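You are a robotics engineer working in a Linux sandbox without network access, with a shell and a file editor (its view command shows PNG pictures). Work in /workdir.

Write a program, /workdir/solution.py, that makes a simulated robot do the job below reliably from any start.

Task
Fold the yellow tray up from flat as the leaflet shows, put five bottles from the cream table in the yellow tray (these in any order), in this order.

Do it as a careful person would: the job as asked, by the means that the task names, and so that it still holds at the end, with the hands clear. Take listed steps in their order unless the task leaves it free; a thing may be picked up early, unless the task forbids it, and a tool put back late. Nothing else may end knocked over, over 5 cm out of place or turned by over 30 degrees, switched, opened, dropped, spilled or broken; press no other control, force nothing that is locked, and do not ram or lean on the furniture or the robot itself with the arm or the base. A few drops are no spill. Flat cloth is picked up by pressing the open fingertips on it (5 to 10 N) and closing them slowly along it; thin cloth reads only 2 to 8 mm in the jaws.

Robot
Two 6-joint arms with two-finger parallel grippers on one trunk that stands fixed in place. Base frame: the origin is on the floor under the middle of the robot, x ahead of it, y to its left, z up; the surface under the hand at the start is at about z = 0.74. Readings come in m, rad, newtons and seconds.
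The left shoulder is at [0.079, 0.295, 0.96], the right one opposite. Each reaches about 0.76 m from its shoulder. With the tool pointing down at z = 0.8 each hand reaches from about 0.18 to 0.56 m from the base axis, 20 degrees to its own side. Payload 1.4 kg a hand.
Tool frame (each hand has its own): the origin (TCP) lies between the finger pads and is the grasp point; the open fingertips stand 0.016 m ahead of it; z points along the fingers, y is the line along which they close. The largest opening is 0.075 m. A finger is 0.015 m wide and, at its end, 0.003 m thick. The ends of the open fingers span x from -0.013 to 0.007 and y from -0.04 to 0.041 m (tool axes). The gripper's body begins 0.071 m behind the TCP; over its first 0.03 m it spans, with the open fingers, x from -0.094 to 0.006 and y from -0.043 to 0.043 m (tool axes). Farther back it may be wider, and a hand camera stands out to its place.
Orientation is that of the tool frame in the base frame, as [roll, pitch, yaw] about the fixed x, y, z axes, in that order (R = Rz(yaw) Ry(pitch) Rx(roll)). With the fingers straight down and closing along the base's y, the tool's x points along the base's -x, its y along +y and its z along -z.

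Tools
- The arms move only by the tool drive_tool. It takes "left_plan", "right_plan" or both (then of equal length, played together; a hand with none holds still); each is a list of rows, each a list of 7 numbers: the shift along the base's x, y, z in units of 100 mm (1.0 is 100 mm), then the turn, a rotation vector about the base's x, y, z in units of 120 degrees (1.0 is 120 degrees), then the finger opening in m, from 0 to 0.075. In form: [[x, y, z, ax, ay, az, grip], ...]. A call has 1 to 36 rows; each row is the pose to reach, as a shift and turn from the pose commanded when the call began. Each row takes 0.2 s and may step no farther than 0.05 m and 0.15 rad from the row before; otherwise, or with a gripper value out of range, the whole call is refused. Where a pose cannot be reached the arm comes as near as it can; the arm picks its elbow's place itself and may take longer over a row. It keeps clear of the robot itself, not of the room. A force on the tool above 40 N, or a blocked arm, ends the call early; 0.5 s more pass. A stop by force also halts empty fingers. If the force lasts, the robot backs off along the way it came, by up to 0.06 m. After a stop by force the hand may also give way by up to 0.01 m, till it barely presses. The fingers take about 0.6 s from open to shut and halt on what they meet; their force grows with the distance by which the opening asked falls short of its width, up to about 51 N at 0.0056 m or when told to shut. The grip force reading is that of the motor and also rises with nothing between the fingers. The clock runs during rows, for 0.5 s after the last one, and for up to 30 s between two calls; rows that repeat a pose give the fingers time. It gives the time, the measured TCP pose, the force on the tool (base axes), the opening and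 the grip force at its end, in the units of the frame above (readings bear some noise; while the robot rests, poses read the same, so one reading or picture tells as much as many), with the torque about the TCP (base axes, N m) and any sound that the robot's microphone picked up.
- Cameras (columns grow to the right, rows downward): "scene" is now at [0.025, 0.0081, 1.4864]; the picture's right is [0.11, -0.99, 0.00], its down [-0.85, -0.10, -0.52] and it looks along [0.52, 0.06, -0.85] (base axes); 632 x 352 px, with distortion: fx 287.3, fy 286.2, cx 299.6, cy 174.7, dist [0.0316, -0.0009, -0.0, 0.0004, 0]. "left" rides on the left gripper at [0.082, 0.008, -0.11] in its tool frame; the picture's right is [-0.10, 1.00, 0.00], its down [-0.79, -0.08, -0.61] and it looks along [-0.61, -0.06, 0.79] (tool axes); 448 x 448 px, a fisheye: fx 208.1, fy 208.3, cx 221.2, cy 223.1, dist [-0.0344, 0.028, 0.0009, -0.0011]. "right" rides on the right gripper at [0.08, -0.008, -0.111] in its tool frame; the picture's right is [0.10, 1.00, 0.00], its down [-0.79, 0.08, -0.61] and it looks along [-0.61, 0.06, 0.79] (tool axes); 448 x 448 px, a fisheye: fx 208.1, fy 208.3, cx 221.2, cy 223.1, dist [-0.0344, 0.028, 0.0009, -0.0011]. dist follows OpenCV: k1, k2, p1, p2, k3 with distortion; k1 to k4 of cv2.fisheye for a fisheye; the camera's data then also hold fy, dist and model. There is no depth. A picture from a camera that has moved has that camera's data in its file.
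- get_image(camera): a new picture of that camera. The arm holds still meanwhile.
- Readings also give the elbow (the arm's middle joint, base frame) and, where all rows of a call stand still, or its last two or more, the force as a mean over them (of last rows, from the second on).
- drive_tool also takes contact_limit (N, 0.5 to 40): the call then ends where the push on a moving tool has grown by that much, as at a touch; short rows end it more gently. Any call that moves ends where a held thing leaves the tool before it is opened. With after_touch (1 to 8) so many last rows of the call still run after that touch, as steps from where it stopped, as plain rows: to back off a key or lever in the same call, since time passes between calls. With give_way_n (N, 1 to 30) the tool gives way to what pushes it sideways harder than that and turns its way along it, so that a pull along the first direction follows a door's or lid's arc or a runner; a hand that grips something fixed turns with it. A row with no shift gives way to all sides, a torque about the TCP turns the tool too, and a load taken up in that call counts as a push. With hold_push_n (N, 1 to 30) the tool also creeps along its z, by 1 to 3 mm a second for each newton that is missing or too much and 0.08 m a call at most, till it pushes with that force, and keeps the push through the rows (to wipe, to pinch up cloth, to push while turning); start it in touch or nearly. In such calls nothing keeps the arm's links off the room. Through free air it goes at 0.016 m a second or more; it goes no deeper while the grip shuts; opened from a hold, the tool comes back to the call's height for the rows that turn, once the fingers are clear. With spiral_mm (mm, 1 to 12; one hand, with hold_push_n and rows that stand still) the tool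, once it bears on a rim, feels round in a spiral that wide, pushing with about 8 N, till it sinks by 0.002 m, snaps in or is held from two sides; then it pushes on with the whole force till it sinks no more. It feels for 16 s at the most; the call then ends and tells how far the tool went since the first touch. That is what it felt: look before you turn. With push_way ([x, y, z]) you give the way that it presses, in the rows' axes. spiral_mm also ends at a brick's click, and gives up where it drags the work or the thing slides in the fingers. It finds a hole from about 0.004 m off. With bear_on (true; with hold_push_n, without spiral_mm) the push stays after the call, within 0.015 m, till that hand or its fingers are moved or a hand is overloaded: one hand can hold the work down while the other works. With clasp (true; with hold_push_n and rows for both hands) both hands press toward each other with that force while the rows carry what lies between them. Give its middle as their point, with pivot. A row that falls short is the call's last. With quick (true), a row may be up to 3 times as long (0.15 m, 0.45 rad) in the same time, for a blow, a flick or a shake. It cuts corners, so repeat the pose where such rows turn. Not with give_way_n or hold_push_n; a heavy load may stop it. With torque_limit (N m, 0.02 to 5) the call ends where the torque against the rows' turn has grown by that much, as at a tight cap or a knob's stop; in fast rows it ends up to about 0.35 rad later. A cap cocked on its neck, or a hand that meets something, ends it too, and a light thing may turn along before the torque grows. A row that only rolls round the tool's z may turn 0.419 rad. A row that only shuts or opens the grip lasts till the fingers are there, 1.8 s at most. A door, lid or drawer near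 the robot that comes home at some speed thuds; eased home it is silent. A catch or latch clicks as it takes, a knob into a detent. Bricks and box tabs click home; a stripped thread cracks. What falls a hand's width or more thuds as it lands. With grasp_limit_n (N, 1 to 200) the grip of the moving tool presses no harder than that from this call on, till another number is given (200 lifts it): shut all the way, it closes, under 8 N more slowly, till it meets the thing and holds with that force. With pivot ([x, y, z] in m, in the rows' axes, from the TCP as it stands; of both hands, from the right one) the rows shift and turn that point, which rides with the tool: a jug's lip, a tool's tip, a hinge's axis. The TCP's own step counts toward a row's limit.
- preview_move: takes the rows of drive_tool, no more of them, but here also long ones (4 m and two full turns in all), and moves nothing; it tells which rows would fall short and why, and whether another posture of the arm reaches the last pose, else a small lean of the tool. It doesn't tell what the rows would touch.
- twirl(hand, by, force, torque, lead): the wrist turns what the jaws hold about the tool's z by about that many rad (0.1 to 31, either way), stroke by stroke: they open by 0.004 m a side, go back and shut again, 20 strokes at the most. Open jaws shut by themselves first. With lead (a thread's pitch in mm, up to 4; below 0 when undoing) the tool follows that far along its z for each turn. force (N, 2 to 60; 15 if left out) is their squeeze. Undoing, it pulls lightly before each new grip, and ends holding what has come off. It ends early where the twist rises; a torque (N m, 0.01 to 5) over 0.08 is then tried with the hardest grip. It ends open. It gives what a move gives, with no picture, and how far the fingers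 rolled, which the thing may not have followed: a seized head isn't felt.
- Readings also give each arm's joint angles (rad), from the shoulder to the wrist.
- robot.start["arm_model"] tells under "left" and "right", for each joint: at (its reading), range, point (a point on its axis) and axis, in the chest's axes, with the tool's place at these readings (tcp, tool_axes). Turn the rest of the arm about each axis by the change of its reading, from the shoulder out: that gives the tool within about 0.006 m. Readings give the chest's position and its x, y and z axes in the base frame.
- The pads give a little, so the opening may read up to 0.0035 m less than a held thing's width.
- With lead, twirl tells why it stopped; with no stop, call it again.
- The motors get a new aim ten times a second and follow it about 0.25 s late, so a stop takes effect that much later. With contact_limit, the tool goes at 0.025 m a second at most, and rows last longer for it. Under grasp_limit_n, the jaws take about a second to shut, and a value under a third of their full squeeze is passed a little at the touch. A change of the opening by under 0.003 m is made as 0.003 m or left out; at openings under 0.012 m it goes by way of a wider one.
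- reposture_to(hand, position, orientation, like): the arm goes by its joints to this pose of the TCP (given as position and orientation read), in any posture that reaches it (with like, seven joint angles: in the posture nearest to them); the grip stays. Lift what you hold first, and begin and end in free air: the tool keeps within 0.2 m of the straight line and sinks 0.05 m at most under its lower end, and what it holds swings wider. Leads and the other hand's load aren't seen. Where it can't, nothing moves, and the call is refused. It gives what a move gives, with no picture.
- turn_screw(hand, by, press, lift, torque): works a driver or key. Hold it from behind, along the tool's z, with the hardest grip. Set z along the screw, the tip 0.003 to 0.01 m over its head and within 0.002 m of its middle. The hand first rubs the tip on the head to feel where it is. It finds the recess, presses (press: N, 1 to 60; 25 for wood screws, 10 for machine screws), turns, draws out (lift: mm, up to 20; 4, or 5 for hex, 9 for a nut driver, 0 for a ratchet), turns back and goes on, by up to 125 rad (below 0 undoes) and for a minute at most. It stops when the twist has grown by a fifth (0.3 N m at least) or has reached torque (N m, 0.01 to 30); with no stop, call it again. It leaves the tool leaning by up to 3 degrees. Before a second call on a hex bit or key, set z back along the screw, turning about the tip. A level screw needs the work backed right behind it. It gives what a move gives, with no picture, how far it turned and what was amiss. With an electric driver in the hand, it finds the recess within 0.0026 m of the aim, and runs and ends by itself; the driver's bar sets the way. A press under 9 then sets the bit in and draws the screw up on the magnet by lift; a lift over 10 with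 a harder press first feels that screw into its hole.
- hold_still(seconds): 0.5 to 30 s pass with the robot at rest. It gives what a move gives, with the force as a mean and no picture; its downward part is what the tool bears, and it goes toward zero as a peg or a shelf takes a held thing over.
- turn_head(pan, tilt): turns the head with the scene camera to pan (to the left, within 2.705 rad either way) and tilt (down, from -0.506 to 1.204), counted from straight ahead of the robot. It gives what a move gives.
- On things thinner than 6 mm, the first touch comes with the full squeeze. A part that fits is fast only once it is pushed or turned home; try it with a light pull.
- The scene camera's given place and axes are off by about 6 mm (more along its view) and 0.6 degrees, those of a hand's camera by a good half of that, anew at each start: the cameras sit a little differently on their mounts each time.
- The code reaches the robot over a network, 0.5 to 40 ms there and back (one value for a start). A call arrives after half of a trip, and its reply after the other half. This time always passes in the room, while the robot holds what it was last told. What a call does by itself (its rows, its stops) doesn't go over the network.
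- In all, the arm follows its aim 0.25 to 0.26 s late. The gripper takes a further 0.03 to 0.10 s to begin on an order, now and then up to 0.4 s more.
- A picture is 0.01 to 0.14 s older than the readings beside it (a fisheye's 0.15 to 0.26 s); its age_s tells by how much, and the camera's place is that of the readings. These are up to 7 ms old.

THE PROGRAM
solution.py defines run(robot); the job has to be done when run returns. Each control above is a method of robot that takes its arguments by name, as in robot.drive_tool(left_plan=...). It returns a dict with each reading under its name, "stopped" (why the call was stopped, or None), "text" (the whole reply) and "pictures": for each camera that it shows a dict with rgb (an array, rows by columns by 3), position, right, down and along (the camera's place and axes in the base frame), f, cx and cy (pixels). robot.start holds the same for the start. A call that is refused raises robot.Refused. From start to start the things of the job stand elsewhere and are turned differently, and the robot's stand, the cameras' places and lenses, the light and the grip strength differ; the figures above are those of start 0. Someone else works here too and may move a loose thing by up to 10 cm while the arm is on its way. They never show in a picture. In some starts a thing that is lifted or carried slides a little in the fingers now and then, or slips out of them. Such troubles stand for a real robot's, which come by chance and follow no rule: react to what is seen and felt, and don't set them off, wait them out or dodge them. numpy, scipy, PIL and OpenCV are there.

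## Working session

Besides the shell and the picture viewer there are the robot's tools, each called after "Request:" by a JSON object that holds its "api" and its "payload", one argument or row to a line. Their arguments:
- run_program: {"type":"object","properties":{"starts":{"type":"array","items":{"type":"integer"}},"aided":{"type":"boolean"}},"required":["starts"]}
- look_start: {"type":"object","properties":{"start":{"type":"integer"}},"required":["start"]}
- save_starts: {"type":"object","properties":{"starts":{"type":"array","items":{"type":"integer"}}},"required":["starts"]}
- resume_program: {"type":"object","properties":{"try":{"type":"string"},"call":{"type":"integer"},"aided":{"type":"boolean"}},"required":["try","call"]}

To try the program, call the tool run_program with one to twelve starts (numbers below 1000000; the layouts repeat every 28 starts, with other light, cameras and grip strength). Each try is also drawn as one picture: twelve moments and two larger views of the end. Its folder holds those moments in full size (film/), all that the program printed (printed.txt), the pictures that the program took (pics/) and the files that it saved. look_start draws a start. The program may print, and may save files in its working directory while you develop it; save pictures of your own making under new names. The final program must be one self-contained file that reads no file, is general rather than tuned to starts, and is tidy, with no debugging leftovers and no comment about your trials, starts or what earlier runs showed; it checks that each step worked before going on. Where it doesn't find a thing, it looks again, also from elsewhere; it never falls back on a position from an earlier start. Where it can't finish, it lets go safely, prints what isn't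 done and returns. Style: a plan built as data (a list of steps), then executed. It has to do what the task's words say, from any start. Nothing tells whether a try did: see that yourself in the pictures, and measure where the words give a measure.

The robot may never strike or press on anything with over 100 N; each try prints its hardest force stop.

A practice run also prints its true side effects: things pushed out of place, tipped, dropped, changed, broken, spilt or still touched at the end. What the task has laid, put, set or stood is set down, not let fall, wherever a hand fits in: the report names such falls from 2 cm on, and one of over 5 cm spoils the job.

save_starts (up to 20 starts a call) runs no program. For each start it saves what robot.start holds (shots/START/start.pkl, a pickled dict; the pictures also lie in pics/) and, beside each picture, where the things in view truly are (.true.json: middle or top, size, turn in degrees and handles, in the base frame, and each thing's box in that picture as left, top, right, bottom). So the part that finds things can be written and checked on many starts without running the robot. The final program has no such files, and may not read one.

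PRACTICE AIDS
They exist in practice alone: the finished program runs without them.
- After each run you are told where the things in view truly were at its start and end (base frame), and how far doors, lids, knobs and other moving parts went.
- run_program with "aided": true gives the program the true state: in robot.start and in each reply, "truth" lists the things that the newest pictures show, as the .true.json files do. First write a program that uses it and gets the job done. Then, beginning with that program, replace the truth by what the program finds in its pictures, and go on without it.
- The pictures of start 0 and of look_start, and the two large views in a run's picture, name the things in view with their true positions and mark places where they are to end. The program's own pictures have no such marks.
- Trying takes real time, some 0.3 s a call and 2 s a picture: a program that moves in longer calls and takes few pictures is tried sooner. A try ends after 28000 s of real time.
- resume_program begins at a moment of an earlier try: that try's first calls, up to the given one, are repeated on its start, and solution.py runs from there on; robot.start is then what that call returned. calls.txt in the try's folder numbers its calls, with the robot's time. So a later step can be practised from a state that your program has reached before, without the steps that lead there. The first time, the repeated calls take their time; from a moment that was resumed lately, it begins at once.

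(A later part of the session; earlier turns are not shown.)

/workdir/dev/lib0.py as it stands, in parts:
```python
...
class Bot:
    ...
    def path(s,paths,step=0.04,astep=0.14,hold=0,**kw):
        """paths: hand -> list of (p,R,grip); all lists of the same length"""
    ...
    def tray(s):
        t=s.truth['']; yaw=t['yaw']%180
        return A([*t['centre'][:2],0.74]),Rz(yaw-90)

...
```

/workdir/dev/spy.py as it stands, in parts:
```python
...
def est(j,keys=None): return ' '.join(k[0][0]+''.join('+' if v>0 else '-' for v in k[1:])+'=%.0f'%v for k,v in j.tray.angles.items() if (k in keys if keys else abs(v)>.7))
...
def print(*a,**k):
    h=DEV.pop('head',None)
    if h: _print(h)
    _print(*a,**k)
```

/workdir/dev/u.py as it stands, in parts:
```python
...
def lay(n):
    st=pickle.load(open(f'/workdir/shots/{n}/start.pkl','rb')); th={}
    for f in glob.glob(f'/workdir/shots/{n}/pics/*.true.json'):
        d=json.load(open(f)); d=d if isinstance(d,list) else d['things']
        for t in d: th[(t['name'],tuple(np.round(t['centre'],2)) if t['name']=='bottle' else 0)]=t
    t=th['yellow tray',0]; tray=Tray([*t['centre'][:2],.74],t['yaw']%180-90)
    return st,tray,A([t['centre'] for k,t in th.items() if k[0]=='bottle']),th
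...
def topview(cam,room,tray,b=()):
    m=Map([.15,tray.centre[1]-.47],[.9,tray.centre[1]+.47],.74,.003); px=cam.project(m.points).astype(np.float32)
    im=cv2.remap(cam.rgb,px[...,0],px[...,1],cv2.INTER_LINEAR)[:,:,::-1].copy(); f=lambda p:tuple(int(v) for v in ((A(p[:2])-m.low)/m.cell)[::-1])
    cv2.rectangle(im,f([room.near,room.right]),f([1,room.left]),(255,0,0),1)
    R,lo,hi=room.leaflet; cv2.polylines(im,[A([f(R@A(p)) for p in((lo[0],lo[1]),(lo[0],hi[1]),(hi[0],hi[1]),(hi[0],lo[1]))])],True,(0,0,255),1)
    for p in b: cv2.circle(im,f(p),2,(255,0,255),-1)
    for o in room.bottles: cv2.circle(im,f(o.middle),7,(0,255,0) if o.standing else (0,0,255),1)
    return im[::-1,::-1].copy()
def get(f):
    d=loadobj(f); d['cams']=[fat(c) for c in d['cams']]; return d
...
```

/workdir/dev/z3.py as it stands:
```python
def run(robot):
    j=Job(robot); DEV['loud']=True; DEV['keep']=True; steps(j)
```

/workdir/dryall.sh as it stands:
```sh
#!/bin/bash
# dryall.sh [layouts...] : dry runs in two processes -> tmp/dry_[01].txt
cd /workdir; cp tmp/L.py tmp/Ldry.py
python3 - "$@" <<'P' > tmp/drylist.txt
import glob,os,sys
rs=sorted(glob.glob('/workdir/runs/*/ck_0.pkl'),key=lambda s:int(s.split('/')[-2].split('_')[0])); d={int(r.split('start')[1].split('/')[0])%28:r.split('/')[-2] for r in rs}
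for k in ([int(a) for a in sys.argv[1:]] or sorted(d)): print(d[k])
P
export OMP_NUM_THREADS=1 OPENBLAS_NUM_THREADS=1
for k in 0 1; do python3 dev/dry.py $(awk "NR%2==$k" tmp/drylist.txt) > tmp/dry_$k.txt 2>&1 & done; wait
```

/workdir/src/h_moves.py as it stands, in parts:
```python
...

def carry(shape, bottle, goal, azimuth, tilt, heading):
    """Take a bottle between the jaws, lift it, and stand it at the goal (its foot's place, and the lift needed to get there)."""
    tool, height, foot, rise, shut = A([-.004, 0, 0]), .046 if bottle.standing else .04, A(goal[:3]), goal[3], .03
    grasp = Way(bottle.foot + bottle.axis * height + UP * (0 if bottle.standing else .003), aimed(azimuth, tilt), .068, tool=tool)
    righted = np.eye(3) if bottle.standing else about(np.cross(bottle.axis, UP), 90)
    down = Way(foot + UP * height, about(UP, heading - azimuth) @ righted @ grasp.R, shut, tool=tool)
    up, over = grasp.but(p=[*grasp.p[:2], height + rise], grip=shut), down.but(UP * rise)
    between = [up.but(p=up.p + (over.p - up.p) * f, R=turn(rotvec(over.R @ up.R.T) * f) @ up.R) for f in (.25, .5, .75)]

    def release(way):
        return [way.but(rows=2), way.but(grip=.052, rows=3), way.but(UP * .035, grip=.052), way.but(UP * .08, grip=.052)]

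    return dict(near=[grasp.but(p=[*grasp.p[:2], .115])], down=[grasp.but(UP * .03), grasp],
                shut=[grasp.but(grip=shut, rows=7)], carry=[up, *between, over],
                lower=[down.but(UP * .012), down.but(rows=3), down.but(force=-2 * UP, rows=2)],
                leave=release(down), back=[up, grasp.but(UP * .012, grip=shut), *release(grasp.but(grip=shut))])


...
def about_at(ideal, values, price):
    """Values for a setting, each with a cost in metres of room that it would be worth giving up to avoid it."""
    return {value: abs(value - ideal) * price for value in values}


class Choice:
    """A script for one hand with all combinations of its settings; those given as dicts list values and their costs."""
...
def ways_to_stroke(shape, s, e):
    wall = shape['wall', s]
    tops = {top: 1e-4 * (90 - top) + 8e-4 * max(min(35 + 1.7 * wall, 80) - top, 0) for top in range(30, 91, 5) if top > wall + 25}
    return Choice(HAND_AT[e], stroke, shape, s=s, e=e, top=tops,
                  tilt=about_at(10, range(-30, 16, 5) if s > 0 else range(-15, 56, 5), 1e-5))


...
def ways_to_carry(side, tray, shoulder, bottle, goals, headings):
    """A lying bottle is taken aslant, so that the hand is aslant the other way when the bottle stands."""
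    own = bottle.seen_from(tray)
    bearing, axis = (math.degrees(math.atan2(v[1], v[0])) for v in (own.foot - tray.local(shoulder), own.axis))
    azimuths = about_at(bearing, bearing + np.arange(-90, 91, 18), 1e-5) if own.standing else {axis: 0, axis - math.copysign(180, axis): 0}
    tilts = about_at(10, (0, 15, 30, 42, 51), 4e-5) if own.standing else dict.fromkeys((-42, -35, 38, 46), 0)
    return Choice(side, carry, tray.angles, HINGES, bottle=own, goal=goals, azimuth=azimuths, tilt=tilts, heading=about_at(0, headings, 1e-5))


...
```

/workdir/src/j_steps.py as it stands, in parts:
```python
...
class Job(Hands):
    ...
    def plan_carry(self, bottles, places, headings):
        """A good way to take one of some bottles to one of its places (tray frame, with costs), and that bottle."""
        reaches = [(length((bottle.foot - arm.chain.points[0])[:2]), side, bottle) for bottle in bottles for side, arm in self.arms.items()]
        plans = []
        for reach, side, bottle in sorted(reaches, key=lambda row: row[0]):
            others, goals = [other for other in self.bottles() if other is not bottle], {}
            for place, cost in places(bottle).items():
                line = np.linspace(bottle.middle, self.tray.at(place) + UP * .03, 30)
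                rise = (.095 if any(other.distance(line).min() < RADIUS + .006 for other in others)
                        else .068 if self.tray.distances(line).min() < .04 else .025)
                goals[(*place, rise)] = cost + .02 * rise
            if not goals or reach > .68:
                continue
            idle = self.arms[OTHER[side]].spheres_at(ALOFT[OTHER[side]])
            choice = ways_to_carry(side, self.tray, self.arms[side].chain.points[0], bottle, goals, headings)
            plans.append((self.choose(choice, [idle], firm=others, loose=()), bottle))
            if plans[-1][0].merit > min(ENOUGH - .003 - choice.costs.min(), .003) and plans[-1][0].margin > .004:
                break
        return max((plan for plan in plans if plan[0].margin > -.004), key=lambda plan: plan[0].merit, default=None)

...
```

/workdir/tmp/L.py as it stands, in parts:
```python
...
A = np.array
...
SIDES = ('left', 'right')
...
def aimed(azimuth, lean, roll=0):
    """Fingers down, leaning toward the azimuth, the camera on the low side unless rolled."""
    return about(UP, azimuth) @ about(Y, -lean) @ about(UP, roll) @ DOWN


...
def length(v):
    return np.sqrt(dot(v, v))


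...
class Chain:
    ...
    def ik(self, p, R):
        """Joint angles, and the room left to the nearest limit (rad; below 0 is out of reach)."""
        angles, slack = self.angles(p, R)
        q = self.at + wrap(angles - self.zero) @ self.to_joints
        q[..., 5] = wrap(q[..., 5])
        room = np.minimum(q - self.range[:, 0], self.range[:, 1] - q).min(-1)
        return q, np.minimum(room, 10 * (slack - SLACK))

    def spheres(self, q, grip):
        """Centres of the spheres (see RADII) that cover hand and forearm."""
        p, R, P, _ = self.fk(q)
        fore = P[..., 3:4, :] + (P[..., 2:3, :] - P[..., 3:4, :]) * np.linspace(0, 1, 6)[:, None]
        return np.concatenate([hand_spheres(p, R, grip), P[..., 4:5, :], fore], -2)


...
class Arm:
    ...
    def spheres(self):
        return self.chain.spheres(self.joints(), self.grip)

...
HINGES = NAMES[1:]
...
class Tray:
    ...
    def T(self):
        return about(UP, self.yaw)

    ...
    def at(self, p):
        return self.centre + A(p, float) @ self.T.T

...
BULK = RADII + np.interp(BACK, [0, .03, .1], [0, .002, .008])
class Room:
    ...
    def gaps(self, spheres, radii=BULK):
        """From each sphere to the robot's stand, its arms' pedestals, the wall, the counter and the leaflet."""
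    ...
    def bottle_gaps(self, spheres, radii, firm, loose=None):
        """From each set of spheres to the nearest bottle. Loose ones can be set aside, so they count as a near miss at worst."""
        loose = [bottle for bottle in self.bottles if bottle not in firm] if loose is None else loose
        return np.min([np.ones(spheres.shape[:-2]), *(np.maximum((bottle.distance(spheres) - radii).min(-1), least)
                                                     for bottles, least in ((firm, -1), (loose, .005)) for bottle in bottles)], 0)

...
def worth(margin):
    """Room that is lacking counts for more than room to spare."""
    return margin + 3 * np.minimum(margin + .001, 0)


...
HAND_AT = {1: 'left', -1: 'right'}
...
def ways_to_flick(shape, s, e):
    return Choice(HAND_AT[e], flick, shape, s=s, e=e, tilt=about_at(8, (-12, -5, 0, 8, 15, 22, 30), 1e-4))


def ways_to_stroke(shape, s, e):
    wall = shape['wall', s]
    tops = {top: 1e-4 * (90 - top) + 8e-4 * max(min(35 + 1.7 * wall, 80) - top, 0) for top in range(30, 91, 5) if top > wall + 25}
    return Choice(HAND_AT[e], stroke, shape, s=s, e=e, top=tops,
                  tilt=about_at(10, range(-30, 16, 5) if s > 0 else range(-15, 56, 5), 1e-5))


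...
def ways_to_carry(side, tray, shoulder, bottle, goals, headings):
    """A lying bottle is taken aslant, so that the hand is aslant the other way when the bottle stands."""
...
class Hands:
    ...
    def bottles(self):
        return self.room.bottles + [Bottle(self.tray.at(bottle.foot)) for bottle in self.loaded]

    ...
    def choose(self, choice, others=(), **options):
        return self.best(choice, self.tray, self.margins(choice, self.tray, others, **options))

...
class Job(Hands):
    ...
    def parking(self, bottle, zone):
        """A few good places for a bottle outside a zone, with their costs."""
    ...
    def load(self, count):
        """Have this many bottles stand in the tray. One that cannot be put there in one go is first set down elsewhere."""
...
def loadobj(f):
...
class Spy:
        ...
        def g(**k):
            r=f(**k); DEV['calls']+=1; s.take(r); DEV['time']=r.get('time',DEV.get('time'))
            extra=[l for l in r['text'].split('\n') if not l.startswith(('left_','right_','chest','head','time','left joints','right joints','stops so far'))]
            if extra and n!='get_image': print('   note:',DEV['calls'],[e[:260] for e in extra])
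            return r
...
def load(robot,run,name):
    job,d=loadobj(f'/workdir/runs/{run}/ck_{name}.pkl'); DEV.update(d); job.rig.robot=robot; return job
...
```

```bash
cd /workdir; cat > tmp/a.py <<'E'
exec(open('/workdir/dev/u.py').read())
class R:
    class Refused(Exception): pass
j=load(R(),'084_start20','0'); vars(j).update(loadobj('tmp/dry_084_start20.pkl')); r=j.room; b=r.bottles[0]
print(j.tray.centre,j.tray.yaw,b.foot,[x.foot[:2] for x in j.loaded],'near %.3f left %.3f right %.3f'%(r.near,r.left,r.right))
pk=j.parking(b,A([[*b.middle,.04]])); print({tuple(j.tray.at(k).round(2)):round(v,4) for k,v in pk.items()})
for side in SIDES:
  chain=j.arms[side].chain
  ch=ways_to_carry(side,j.tray,chain.points[0],b,{(*k,.068):v for k,v in pk.items()},(-45,0,45))
  q,room=chain.ik(j.tray.at(ch.p),j.tray.T@ch.R); m=np.minimum(room.min(1)/10,ch.own)
  for i in np.argsort(-m)[:4]:
    sp=chain.spheres(q[i],ch.grip[i]); s=ch.settings[i]; print(side,s['tilt'],int(s['azimuth']),s['heading'],'lim %.3f own %.3f room %.3f'%(room[i].min()/10,ch.own[i],r.gaps(sp).min()),(room[i]*100).round().astype(int),(r.gaps(sp).min(1)*1000).round().astype(int))
E
python3 tmp/a.py; python3 dev/dry.py -v 084_start23 | cut -c1-250; grep -E "^ >|TROUB|place" runs/084_start23/out.txt | head -14 | cut -c1-150
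```

```text
[0.4501 0.0816 0.74  ] -18.0 [0.7501 0.3873 0.74  ] [array([-0.027,  0.064]), array([-0.027, -0.064]), array([ 0.027, -0.064]), array([0.027, 0.064])] near 0.350 left 0.561 right -0.223
{(np.float64(0.49), np.float64(0.34), np.float64(0.74)): np.float64(0.0028), (np.float64(0.47), np.float64(0.42), np.float64(0.74)): np.float64(0.0029), (np.float64(0.49), np.float64(0.28), np.float64(0.74)): np.float64(0.003), (np.float64(0.53), np.float64(0.38), np.float64(0.74)): np.float64(0.003)}
left 51 25 45 lim -0.012 own 0.018 room -0.020 [-10  -6  -5  -5 -10  56 119 105  77  72  72  72  72  72  74  79 -10  -5  -5  -5  -6 -12] [-20 -20 -20 -18 -19  11  74 138 127 121 120 120 120 120 123 128 -19 -18 -18 -20 -20 -20]
left 51 25 -45 lim -0.012 own 0.018 room -0.020 [-10  -6  -5  -5 -10  37  68  76  63  63  63  63  63  63  63  62 -10  -5  -5  -5  -6 -12] [-20 -20 -20 -18 -19  13  66  40  21  21  21  21  21  21  21  21 -19 -18 -18 -20 -20 -20]
left 51 25 45 lim -0.012 own 0.018 room -0.020 [-10  -6  -5  -5 -10  57 120 107  82  77  77  77  77  77  79  84 -10  -5  -5  -5  -6 -12] [-20 -20 -20 -18 -19  10  73 136 131 126 126 126 126 126 128 133 -19 -18 -18 -20 -20 -20]
left 51 25 0 lim -0.012 own 0.018 room -0.020 [-10  -6  -5  -5 -10  44  96 120 101  96  96  96  96  96  97 102 -10  -5  -5  -5  -6 -12] [-20 -20 -20 -18 -19   7  66  98  88  88  88  88  88  88  88  88 -19 -18 -18 -20 -20 -20]
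right 51 62 0 lim -0.288 own 0.018 room 0.061 [-287 -284 -283 -283 -287 -239 -209 -199 -210 -204 -203 -203 -203 -203 -206 -211 -287 -283 -283 -283 -284 -288] [108  99  92  92 108 100  92  88  69  65  61  61  61  61  70  68 108  95  92  92 100 111]
right 51 62 45 lim -0.288 own 0.018 room 0.059 [-287 -284 -283 -283 -287 -233 -183 -139 -100  -95  -94  -94  -94  -94  -96 -101 -287 -283 -283 -283 -284 -288] [108  99  92  92 108 102  96  91  86  64  59  59  59  59  73  91 108  95  92  92 100 111]
right 51 62 -45 lim -0.288 own 0.018 room 0.061 [-287 -284 -283 -283 -287 -240 -234 -265 -286 -282 -281 -281 -281 -281 -283 -288 -287 -283 -283 -283 -284 -288] [108  99  92  92 108  99  94  89  82  65  61  61  61  61  72  85 108  95  92  92 100 111]
right 51 62 45 lim -0.288 own 0.018 room 0.064 [-287 -284 -283 -283 -287 -222 -160 -102  -48  -43  -42  -42  -42  -42  -44  -50 -287 -283 -283 -283 -284 -288] [108  99  92  92 108 104 100  96  93  69  64  64  64  64  79  98 108  95  92  92 100 111]
bottle [0.4672 0.4619 0.74  ] [0.4194 0.3889 0.74  ] {'bottle': <__main__.Bottle object at 0x7efc1dc87830>, 'goal': (np.float64(-0.19276959328799032), np.float64(0.06344197272770374), np.float64(0.0), 0.025), 'azimuth': np.float64(48.687472788001955)
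bottle [0.545  0.4899 0.74  ] [0.3794 0.0289 0.74  ] {'bottle': <__main__.Bottle object at 0x7efc38043590>, 'goal': (np.float64(-0.06507467709257074), np.float64(-0.2755182142822822), np.float64(0.0), 0.068), 'azimuth': np.float64(30.380772152603207)
bottle [0.6504 0.4682 0.74  ] [0.3994 0.3089 0.74  ] {'bottle': <__main__.Bottle object at 0x7efc1b607c50>, 'goal': (np.float64(-0.1742945264332306), np.float64(-0.016923890079287605), np.float64(0.0), 0.068), 'azimuth': np.float64(42.90194215895295)
right pin {'v': np.float64(-0.04), 'u': np.float64(-0.14), 'tilt': 10, 'lean': np.int64(25)} 8
left flick {'s': -1, 'e': 1, 'tilt': 22} 8
right pin {'v': np.float64(-0.04), 'u': np.float64(-0.14), 'tilt': 10, 'lean': np.int64(25)} 8
right pin {'v': np.float64(-0.04), 'u': np.float64(-0.14), 'tilt': 10, 'lean': np.int64(25)} 8
084_start23 BAD3 38s (0.56 0.24 -26) parklt15 parklt15 parklt42 pi fl | !!crease the near wall: the left hand had no room to stroke!! | pi | !!crease the near wall: the left hand had no room to stroke!! | pi | !!crease the near wall: the left hand ha
  place (0.56 0.24 -27) -> (0.46 0.13 30) margin -3
  place (0.46 0.13 30) -> (0.46 0.13 18) margin 5
  place (0.46 0.13 18) -> (0.46 0.09 -18) margin 5
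 > 36 left carry {'goal': [-0.175, 0.073, 0.0, 0.025], 'azimuth': 48, 'tilt': 15, 'heading': 0.0} m8 [0.467 0.462] 
 > 43 left carry {'goal': [-0.065, -0.276, 0.0, 0.068], 'azimuth': 30, 'tilt': 15, 'heading': 0.0} m8 [0.545 0.49 ] 
 > 50 left carry {'goal': [-0.183, 0.001, 0.0, 0.095], 'azimuth': 42, 'tilt': 42, 'heading': 0.0} m8 [0.65  0.468] 
 > 58 right pin {'v': -0.04, 'u': -0.14, 'tilt': 10, 'lean': 25} m8
 > 61 left flick {'tilt': 15} m8
 > 72 left stroke {'top': 30, 'tilt': 45} m-2
 > 80 left stroke {'top': 50, 'tilt': 55} m8
 > 88 left stroke {'top': 60, 'tilt': 50} m1
 > 96 left stroke {'top': 55, 'tilt': 40} m2
 > 110 left carry {'goal': [0.009, -0.343, 0.0, 0.095], 'azimuth': 38, 'tilt': 15, 'heading': 0.0} m8 [0.441 0.387] 
!! TROUBLE 1 call 118 the left hand had no room to stroke | w-=26 e-+=37 | w-=28 e-+=38
```

```bash
cd /workdir; cat > tmp/a.py <<'E'
exec(open('/workdir/dev/u.py').read())
class R:
    class Refused(Exception): pass
ims=[]
for n,run in ((20,'084_start20'),(23,'084_start23')):
    j=load(R(),run,'0'); r=j.room; st,tray,b,th=lay(n); print(b,[x.foot[:2].round(3) for x in r.bottles],[ (k,v['centre'],v['size'],v['yaw']) for k,v in th.items() if 'leaflet' in k[0]],r.leaflet)
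    d=get(sorted(glob.glob(f'runs/{run}/x_0*.pkl'))[0]); ims.append(np.hstack([cv2.resize(topview(d['cams'][0],r,j.tray,b),None,fx=1.4,fy=1.4)[:350],d['cams'][0].rgb[:350,:,::-1]]))
cv2.imwrite('tmp/m.png',np.vstack(ims))
for n in range(28):
    st,tray,b,th=lay(n); d=np.minimum(*[length(b[:,:2]-[.079,y]) for y in(.295,-.295)]); print(n,d.max().round(3),end='; ')
E
python3 tmp/a.py; sed -n 138,150p src/g_room.py
```

```text
[[ 0.402 -0.033  0.778]
 [ 0.425  0.432  0.778]
 [ 0.728  0.407  0.778]
 [ 0.635 -0.069  0.778]
 [ 0.489  0.489  0.778]] [array([ 0.411, -0.047]), array([0.445, 0.419]), array([0.511, 0.476]), array([ 0.645, -0.091]), array([0.75 , 0.387])] [] (array([[ 0.9994,  0.0349],
       [-0.0349,  0.9994]]), array([ 0.7156, -0.0615,  0.    ]), array([0.8736, 0.3737, 1.02  ]))
[[ 0.458  0.464  0.778]
 [ 0.639  0.47   0.778]
 [ 0.531  0.491  0.778]
 [ 0.485 -0.09   0.778]
 [ 0.682  0.025  0.778]] [array([ 0.493, -0.096]), array([0.467, 0.462]), array([0.691, 0.02 ]), array([0.65 , 0.468]), array([0.545, 0.49 ])] [] (array([[ 0.9994, -0.0349],
       [ 0.0349,  0.9994]]), array([ 0.7762, -0.1737,  0.    ]), array([0.9342, 0.2691, 1.02  ]))
0 0.547; 1 0.431; 2 0.57; 3 0.479; 4 0.552; 5 0.559; 6 0.52; 7 0.518; 8 0.572; 9 0.605; 10 0.568; 11 0.521; 12 0.478; 13 0.512; 14 0.622; 15 0.52; 16 0.55; 17 0.537; 18 0.536; 19 0.517; 20 0.659; 21 0.504; 22 0.518; 23 0.661; 24 0.59; 25 0.625; 26 0.648; 27 0.643;             places = (strip.points + Y * local[local[:, 0] < front + .1, 1].mean()) @ axes.T
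            pixels = camera.project(places)
            light = np.log(sample(camera.light, pixels) + 10)
            profile = np.stack([light, 3 * sample(camera.yellow, pixels) / np.exp(light)])
            usable = (grown(sample(camera.card, pixels) > .2, 2) + sample(camera.hidden, pixels, 1, 0) == 0) & (tray.distances(places).min(-1) > .012)
            step = abs(np.median((profile[:, 2:] - profile[:, :-2]) * (usable[2:] & usable[:-2]), axis=2)).sum(0)
            lines.append((step.max(), strip.x[1 + np.argmax(step)], axes))
        _, front, axes = max(lines, key=lambda line: line[0])
        eye, local = camera.p @ axes, points @ axes
        upright = eye + (local - eye) * ((front + .03 - eye[0]) / (local[:, 0] - eye[0]))[:, None]
        low, high = np.percentile(upright[:, 1], [1, 99])
        self.leaflet = axes[:2, :2], A([front - .008, low - .025, 0]), A([front + .15, high + .04, self.z + .28])
```

View /workdir/tmp/m.png

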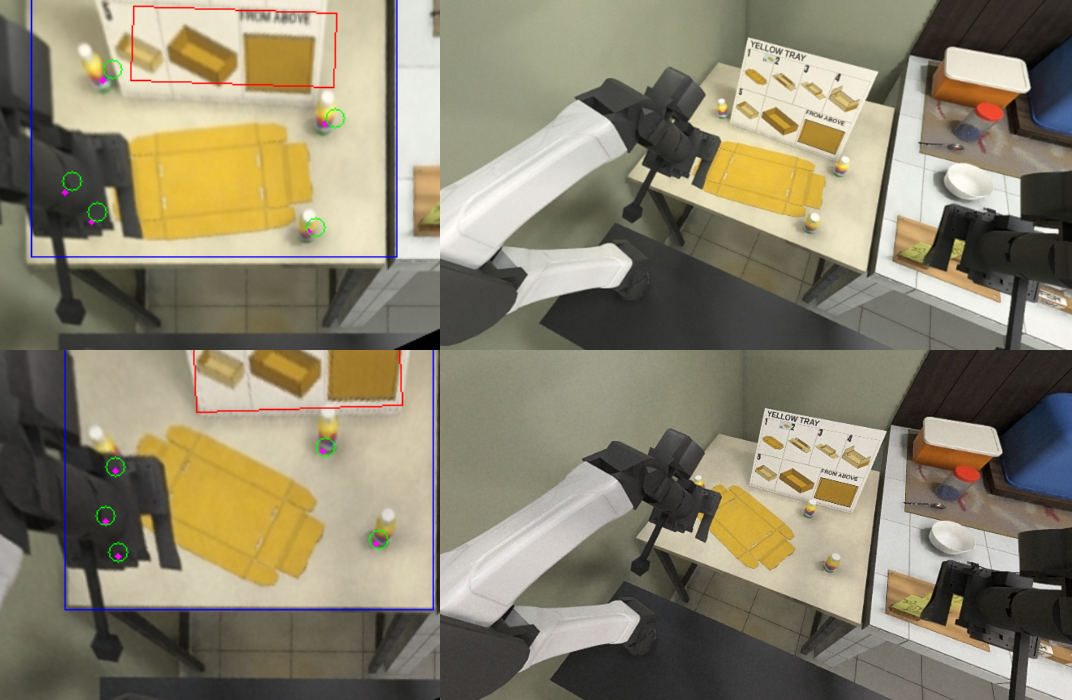

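```bash
cd /workdir; cat > tmp/a.py <<'E'
exec(open('/workdir/dev/u.py').read())
class R:
    class Refused(Exception): pass
j=load(R(),'084_start23','0'); r=j.room; r.bottles=[]; print('near %.3f left %.3f right %.3f'%(r.near,r.left,r.right),j.tray.centre,j.tray.yaw)
for e in (1,-1):
  side=HAND_AT[e]; chain=j.arms[side].chain
  w=j.choose(ways_to_flick(j.tray.angles,-1,e)); print(e,'flick',w.margin,w.setting)
  for wall,ear in ((0,20),(12,38),(24,38),(30,38)):
    shape={**j.tray.angles,('wall',-1):wall,('ear',-1,e):ear}; ch=ways_to_stroke(shape,-1,e)
    q,room=chain.ik(j.tray.at(ch.p),j.tray.T@ch.R); sp=chain.spheres(q,ch.grip); g=r.gaps(sp).min((1,2)); m=np.minimum(np.minimum(room.min(1)/10,ch.own),g); m=np.minimum(m,.008)
    for i in np.argsort(ch.costs-worth(m))[:2]:
        s=ch.settings[i]; k=room[i].argmin(); print('  ',wall,s['top'],s['tilt'],'lim %.3f own %.3f room %.3f'%(room[i].min()/10,ch.own[i],g[i]),k,q[i,k].round(2))
E
python3 tmp/a.py
```

```text
near 0.344 left 0.577 right -0.211 [0.5624 0.2449 0.74  ] -26.98285852746268
1 flick 0.008 {'s': -1, 'e': 1, 'tilt': 22}
   0 35 50 lim -0.004 own 0.021 room -0.004 13 [-0.27  1.33  0.44  1.32  1.19 -0.47]
   0 40 55 lim -0.003 own 0.008 room -0.006 13 [-0.26  1.3   0.5   1.27  1.21 -0.43]
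   12 50 55 lim 0.009 own 0.015 room 0.007 13 [-0.24  1.17  0.74  1.08  1.25 -0.36]
   12 45 50 lim 0.004 own 0.027 room 0.003 0 [-0.37  1.19  0.66  1.19  1.   -0.64]
   24 60 55 lim 0.013 own 0.019 room 0.016 0 [-0.35  1.12  0.8   1.03  1.03 -0.52]
   24 65 55 lim 0.002 own 0.019 room 0.021 13 [-0.2   1.24  0.62  1.12  1.35 -0.29]
   30 70 55 lim 0.009 own 0.020 room 0.027 13 [-0.19  1.18  0.73  1.03  1.38 -0.26]
   30 65 55 lim 0.015 own 0.020 room 0.021 0 [-0.34  1.1   0.83  0.98  1.06 -0.47]
-1 flick -0.03586675476121714 {'s': -1, 'e': -1, 'tilt': 30}
   0 30 40 lim 0.005 own 0.028 room 0.083 13 [0.85 1.22 0.68 0.91 1.7  1.52]
   0 30 45 lim 0.005 own 0.027 room 0.073 6 [1.08 1.28 0.66 0.79 2.35 1.55]
   12 40 40 lim -0.006 own 0.029 room 0.078 13 [0.86 1.37 0.36 1.12 1.75 1.58]
   12 40 35 lim -0.006 own 0.029 room 0.088 13 [0.83 1.38 0.35 1.12 1.65 1.55]
   24 50 30 lim -0.019 own 0.029 room 0.093 13 [0.8  1.44 0.24 1.22 1.6  1.57]
   24 50 35 lim -0.019 own 0.031 room 0.086 13 [0.83 1.43 0.24 1.23 1.7  1.6 ]
   30 60 30 lim -0.033 own 0.031 room 0.095 13 [0.77 1.44 0.24 1.27 1.54 1.58]
   30 60 35 lim -0.034 own 0.032 room 0.090 13 [0.8  1.44 0.24 1.28 1.63 1.61]
```

```bash
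cd /workdir; cat > tmp/e.py <<'E'
import sys; sys.path.insert(0,'dev'); from ed import *
sub('src/h_moves.py','''for top in range(30, 91, 5) if top > wall + 25}''','''for top in range(25, 91, 5) if top > wall + 22}''',
'''(0, 15, 30, 42, 51), 4e-5)''','''(0, 15, 30, 42, 50, 57), 4e-5)''',
'''def carry(shape, bottle, goal, azimuth, tilt, heading):''','''def carry(shape, bottle, goal, azimuth, tilt, heading, grip):''',
'''aimed(azimuth, tilt), .068, tool=tool)''','''aimed(azimuth, tilt), grip, tool=tool)''',
'''    return Choice(side, carry, tray.angles, HINGES, bottle=own, goal=goals, azimuth=azimuths, tilt=tilts, heading=about_at(0, headings, 1e-5))''',
'''    return Choice(side, carry, tray.angles, HINGES, bottle=own, goal=goals, azimuth=azimuths, tilt=tilts,
                  heading=about_at(0, headings, 1e-5), grip={.068: 0, .054: .004})''')
sub('src/j_steps.py','''self.choose(choice, [idle], firm=others, loose=())''','''self.choose(choice, [idle], shortlist=400, firm=others, loose=())''')
E
python3 tmp/e.py; ./mk3.sh dev/z3.py; ./dryall.sh 20 23 27 25;  cat tmp/dry_0.txt tmp/dry_1.txt | cut -c1-450
```

```text
084_start23 BAD3 70s (0.56 0.24 -26) parklt15 parklt15 parklt42 pi fl | !!crease the near wall: the left hand had no room to stroke!! | pi | !!crease the near wall: the left hand had no room to stroke!! | pi | !!crease the near wall: the left hand had no room to stroke!! |
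081_start25 OK 163s (0.53 0.23 23) parkrt15 parkrt50 Blt42:0 Blt42:-3 parkrt30 Blt30:-2
084_start20 BAD3 139s (0.53 0.16 4) pi fl st70 st90 | parklt15 parkrt15 parklt15 cl (0.47 0.19 18) fl st55 st80 ov140 (0.47 0.12 18) fo fo | cl (0.45 0.08 -18) fo fo ra | cl (0.45 0.08 -18) ra ro | pr cl (0.45 0.08 -18) ro | pr Blt15 Blt0 Brt15 parkrt42 Blt30 !!put bottle 5 in the tray: no way was found to move a bottle!! | !!put bottle 5 in the tray: no way was found to move a bottle!! | !!put bottle 5 in the tray: no way was found to move a bot
091_start27 OK 132s (0.52 0.02 -15) parklt42 parkrt50:2 parklt42 cl:-1 st90:0 Blt30:0 Blt42:0 parkrt50 Brt30:-2
```

```bash
cd /workdir; cat > tmp/a.py <<'E'
exec(open('/workdir/dev/u.py').read())
class R:
    class Refused(Exception): pass
j=load(R(),'084_start23','0'); vars(j).update(loadobj('tmp/dry_084_start23.pkl')); r=j.room; print([b.foot[:2].round(2) for b in r.bottles],est(j))
e=1; side=HAND_AT[e]; chain=j.arms[side].chain
ch=ways_to_stroke(j.tray.angles,-1,e)
q,room=chain.ik(j.tray.at(ch.p),j.tray.T@ch.R); sp=chain.spheres(q,ch.grip); G=r.gaps(sp); g=G.min((1,2)); m=np.minimum(np.minimum(room.min(1)/10,ch.own),g); m=np.minimum(m,.008); bg=r.bottle_gaps(sp,BULK,r.bottles).min(1)
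for i in np.argsort(-m)[:6]:
    s=ch.settings[i]; k=room[i].argmin(); print('  ',s['top'],s['tilt'],'lim %.4f own %.3f room %.4f bottles %.3f cost %.4f'%(room[i].min()/10,ch.own[i],g[i],bg[i],ch.costs[i]),k,np.unravel_index(G[i].argmin(),G[i].shape),sp[i].reshape(-1,3)[G[i].argmin()])
j=load(R(),'084_start20','0'); vars(j).update(loadobj('tmp/dry_084_start20.pkl')); r=j.room; b=r.bottles[0]
pk=j.parking(b,A([[*b.middle,.04]]))
chain=j.arms['left'].chain
ch=ways_to_carry('left',j.tray,chain.points[0],b,{(*k,.068):v for k,v in list(pk.items())[:1]},(0,))
q,room=chain.ik(j.tray.at(ch.p),j.tray.T@ch.R); sp=chain.spheres(q,ch.grip); G=r.gaps(sp); g=G.min((1,2)); m=np.minimum(np.minimum(room.min(1)/10,ch.own),g)
for i in np.argsort(-m)[:6]:
    s=ch.settings[i]; print(s['tilt'],int(s['azimuth']),s['grip'],'lim %.3f own %.3f room %.3f'%(room[i].min()/10,ch.own[i],g[i]),np.unravel_index(G[i].argmin(),G[i].shape),sp[i].reshape(-1,3)[G[i].argmin()],(room[i]*100).round().astype(int)[[0,1,2,4,-1]])
E
python3 tmp/a.py
```

```text
Traceback (most recent call last):
  File "/workdir/tmp/a.py", line 4, in <module>
    j=load(R(),'084_start23','0'); vars(j).update(loadobj('tmp/dry_084_start23.pkl')); r=j.room; print([b.foot[:2].round(2) for b in r.bottles],est(j))
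                                                                                                                                                ^^^
NameError: name 'est' is not defined
```

```bash
cd /workdir; sed -i 's/,est(j))/,{k:v for k,v in j.tray.angles.items() if v})/' tmp/a.py; python3 tmp/a.py
```

```text
[array([ 0.49, -0.1 ]), array([0.42, 0.39]), array([0.69, 0.02]), array([0.4 , 0.31]), array([0.38, 0.03])] {('ear', -1, 1): 20}
   35 50 lim -0.0043 own 0.021 room -0.0037 bottles 0.017 cost 0.0059 13 (np.int64(0), np.int64(54)) [0.5828 0.5246 0.9526]
   35 55 lim 0.0035 own 0.008 room -0.0059 bottles 0.015 cost 0.0060 0 (np.int64(0), np.int64(54)) [0.5778 0.5268 0.9522]
   40 55 lim -0.0027 own 0.008 room -0.0059 bottles 0.015 cost 0.0054 13 (np.int64(0), np.int64(54)) [0.5778 0.5268 0.9522]
   30 50 lim -0.0019 own 0.021 room -0.0068 bottles 0.017 cost 0.0104 0 (np.int64(18), np.int64(54)) [0.5042 0.5277 0.992 ]
   30 45 lim -0.0071 own 0.027 room -0.0017 bottles 0.018 cost 0.0103 0 (np.int64(18), np.int64(54)) [0.5244 0.5226 0.9977]
   25 45 lim -0.0071 own 0.027 room -0.0082 bottles 0.018 cost 0.0149 0 (np.int64(18), np.int64(54)) [0.5126 0.5291 0.9922]
57 7 0.068 lim 0.000 own 0.003 room -0.020 (np.int64(0), np.int64(37)) [0.739  0.3405 0.947 ] [2 5 5 2 0]
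57 7 0.054 lim 0.000 own 0.003 room -0.020 (np.int64(0), np.int64(37)) [0.7403 0.3474 0.947 ] [2 5 5 2 0]
57 25 0.068 lim 0.009 own 0.003 room -0.020 (np.int64(0), np.int64(36)) [0.7404 0.3376 0.926 ] [10 13 14 10  9]
57 25 0.054 lim 0.009 own 0.003 room -0.020 (np.int64(0), np.int64(36)) [0.7396 0.3446 0.926 ] [10 13 14 10  9]
50 25 0.068 lim -0.016 own 0.020 room -0.020 (np.int64(0), np.int64(36)) [0.7423 0.3379 0.9264] [-14  -9  -8 -14 -16]
50 25 0.054 lim -0.016 own 0.020 room -0.020 (np.int64(0), np.int64(36)) [0.7414 0.3448 0.9264] [-14  -9  -8 -14 -16]
```

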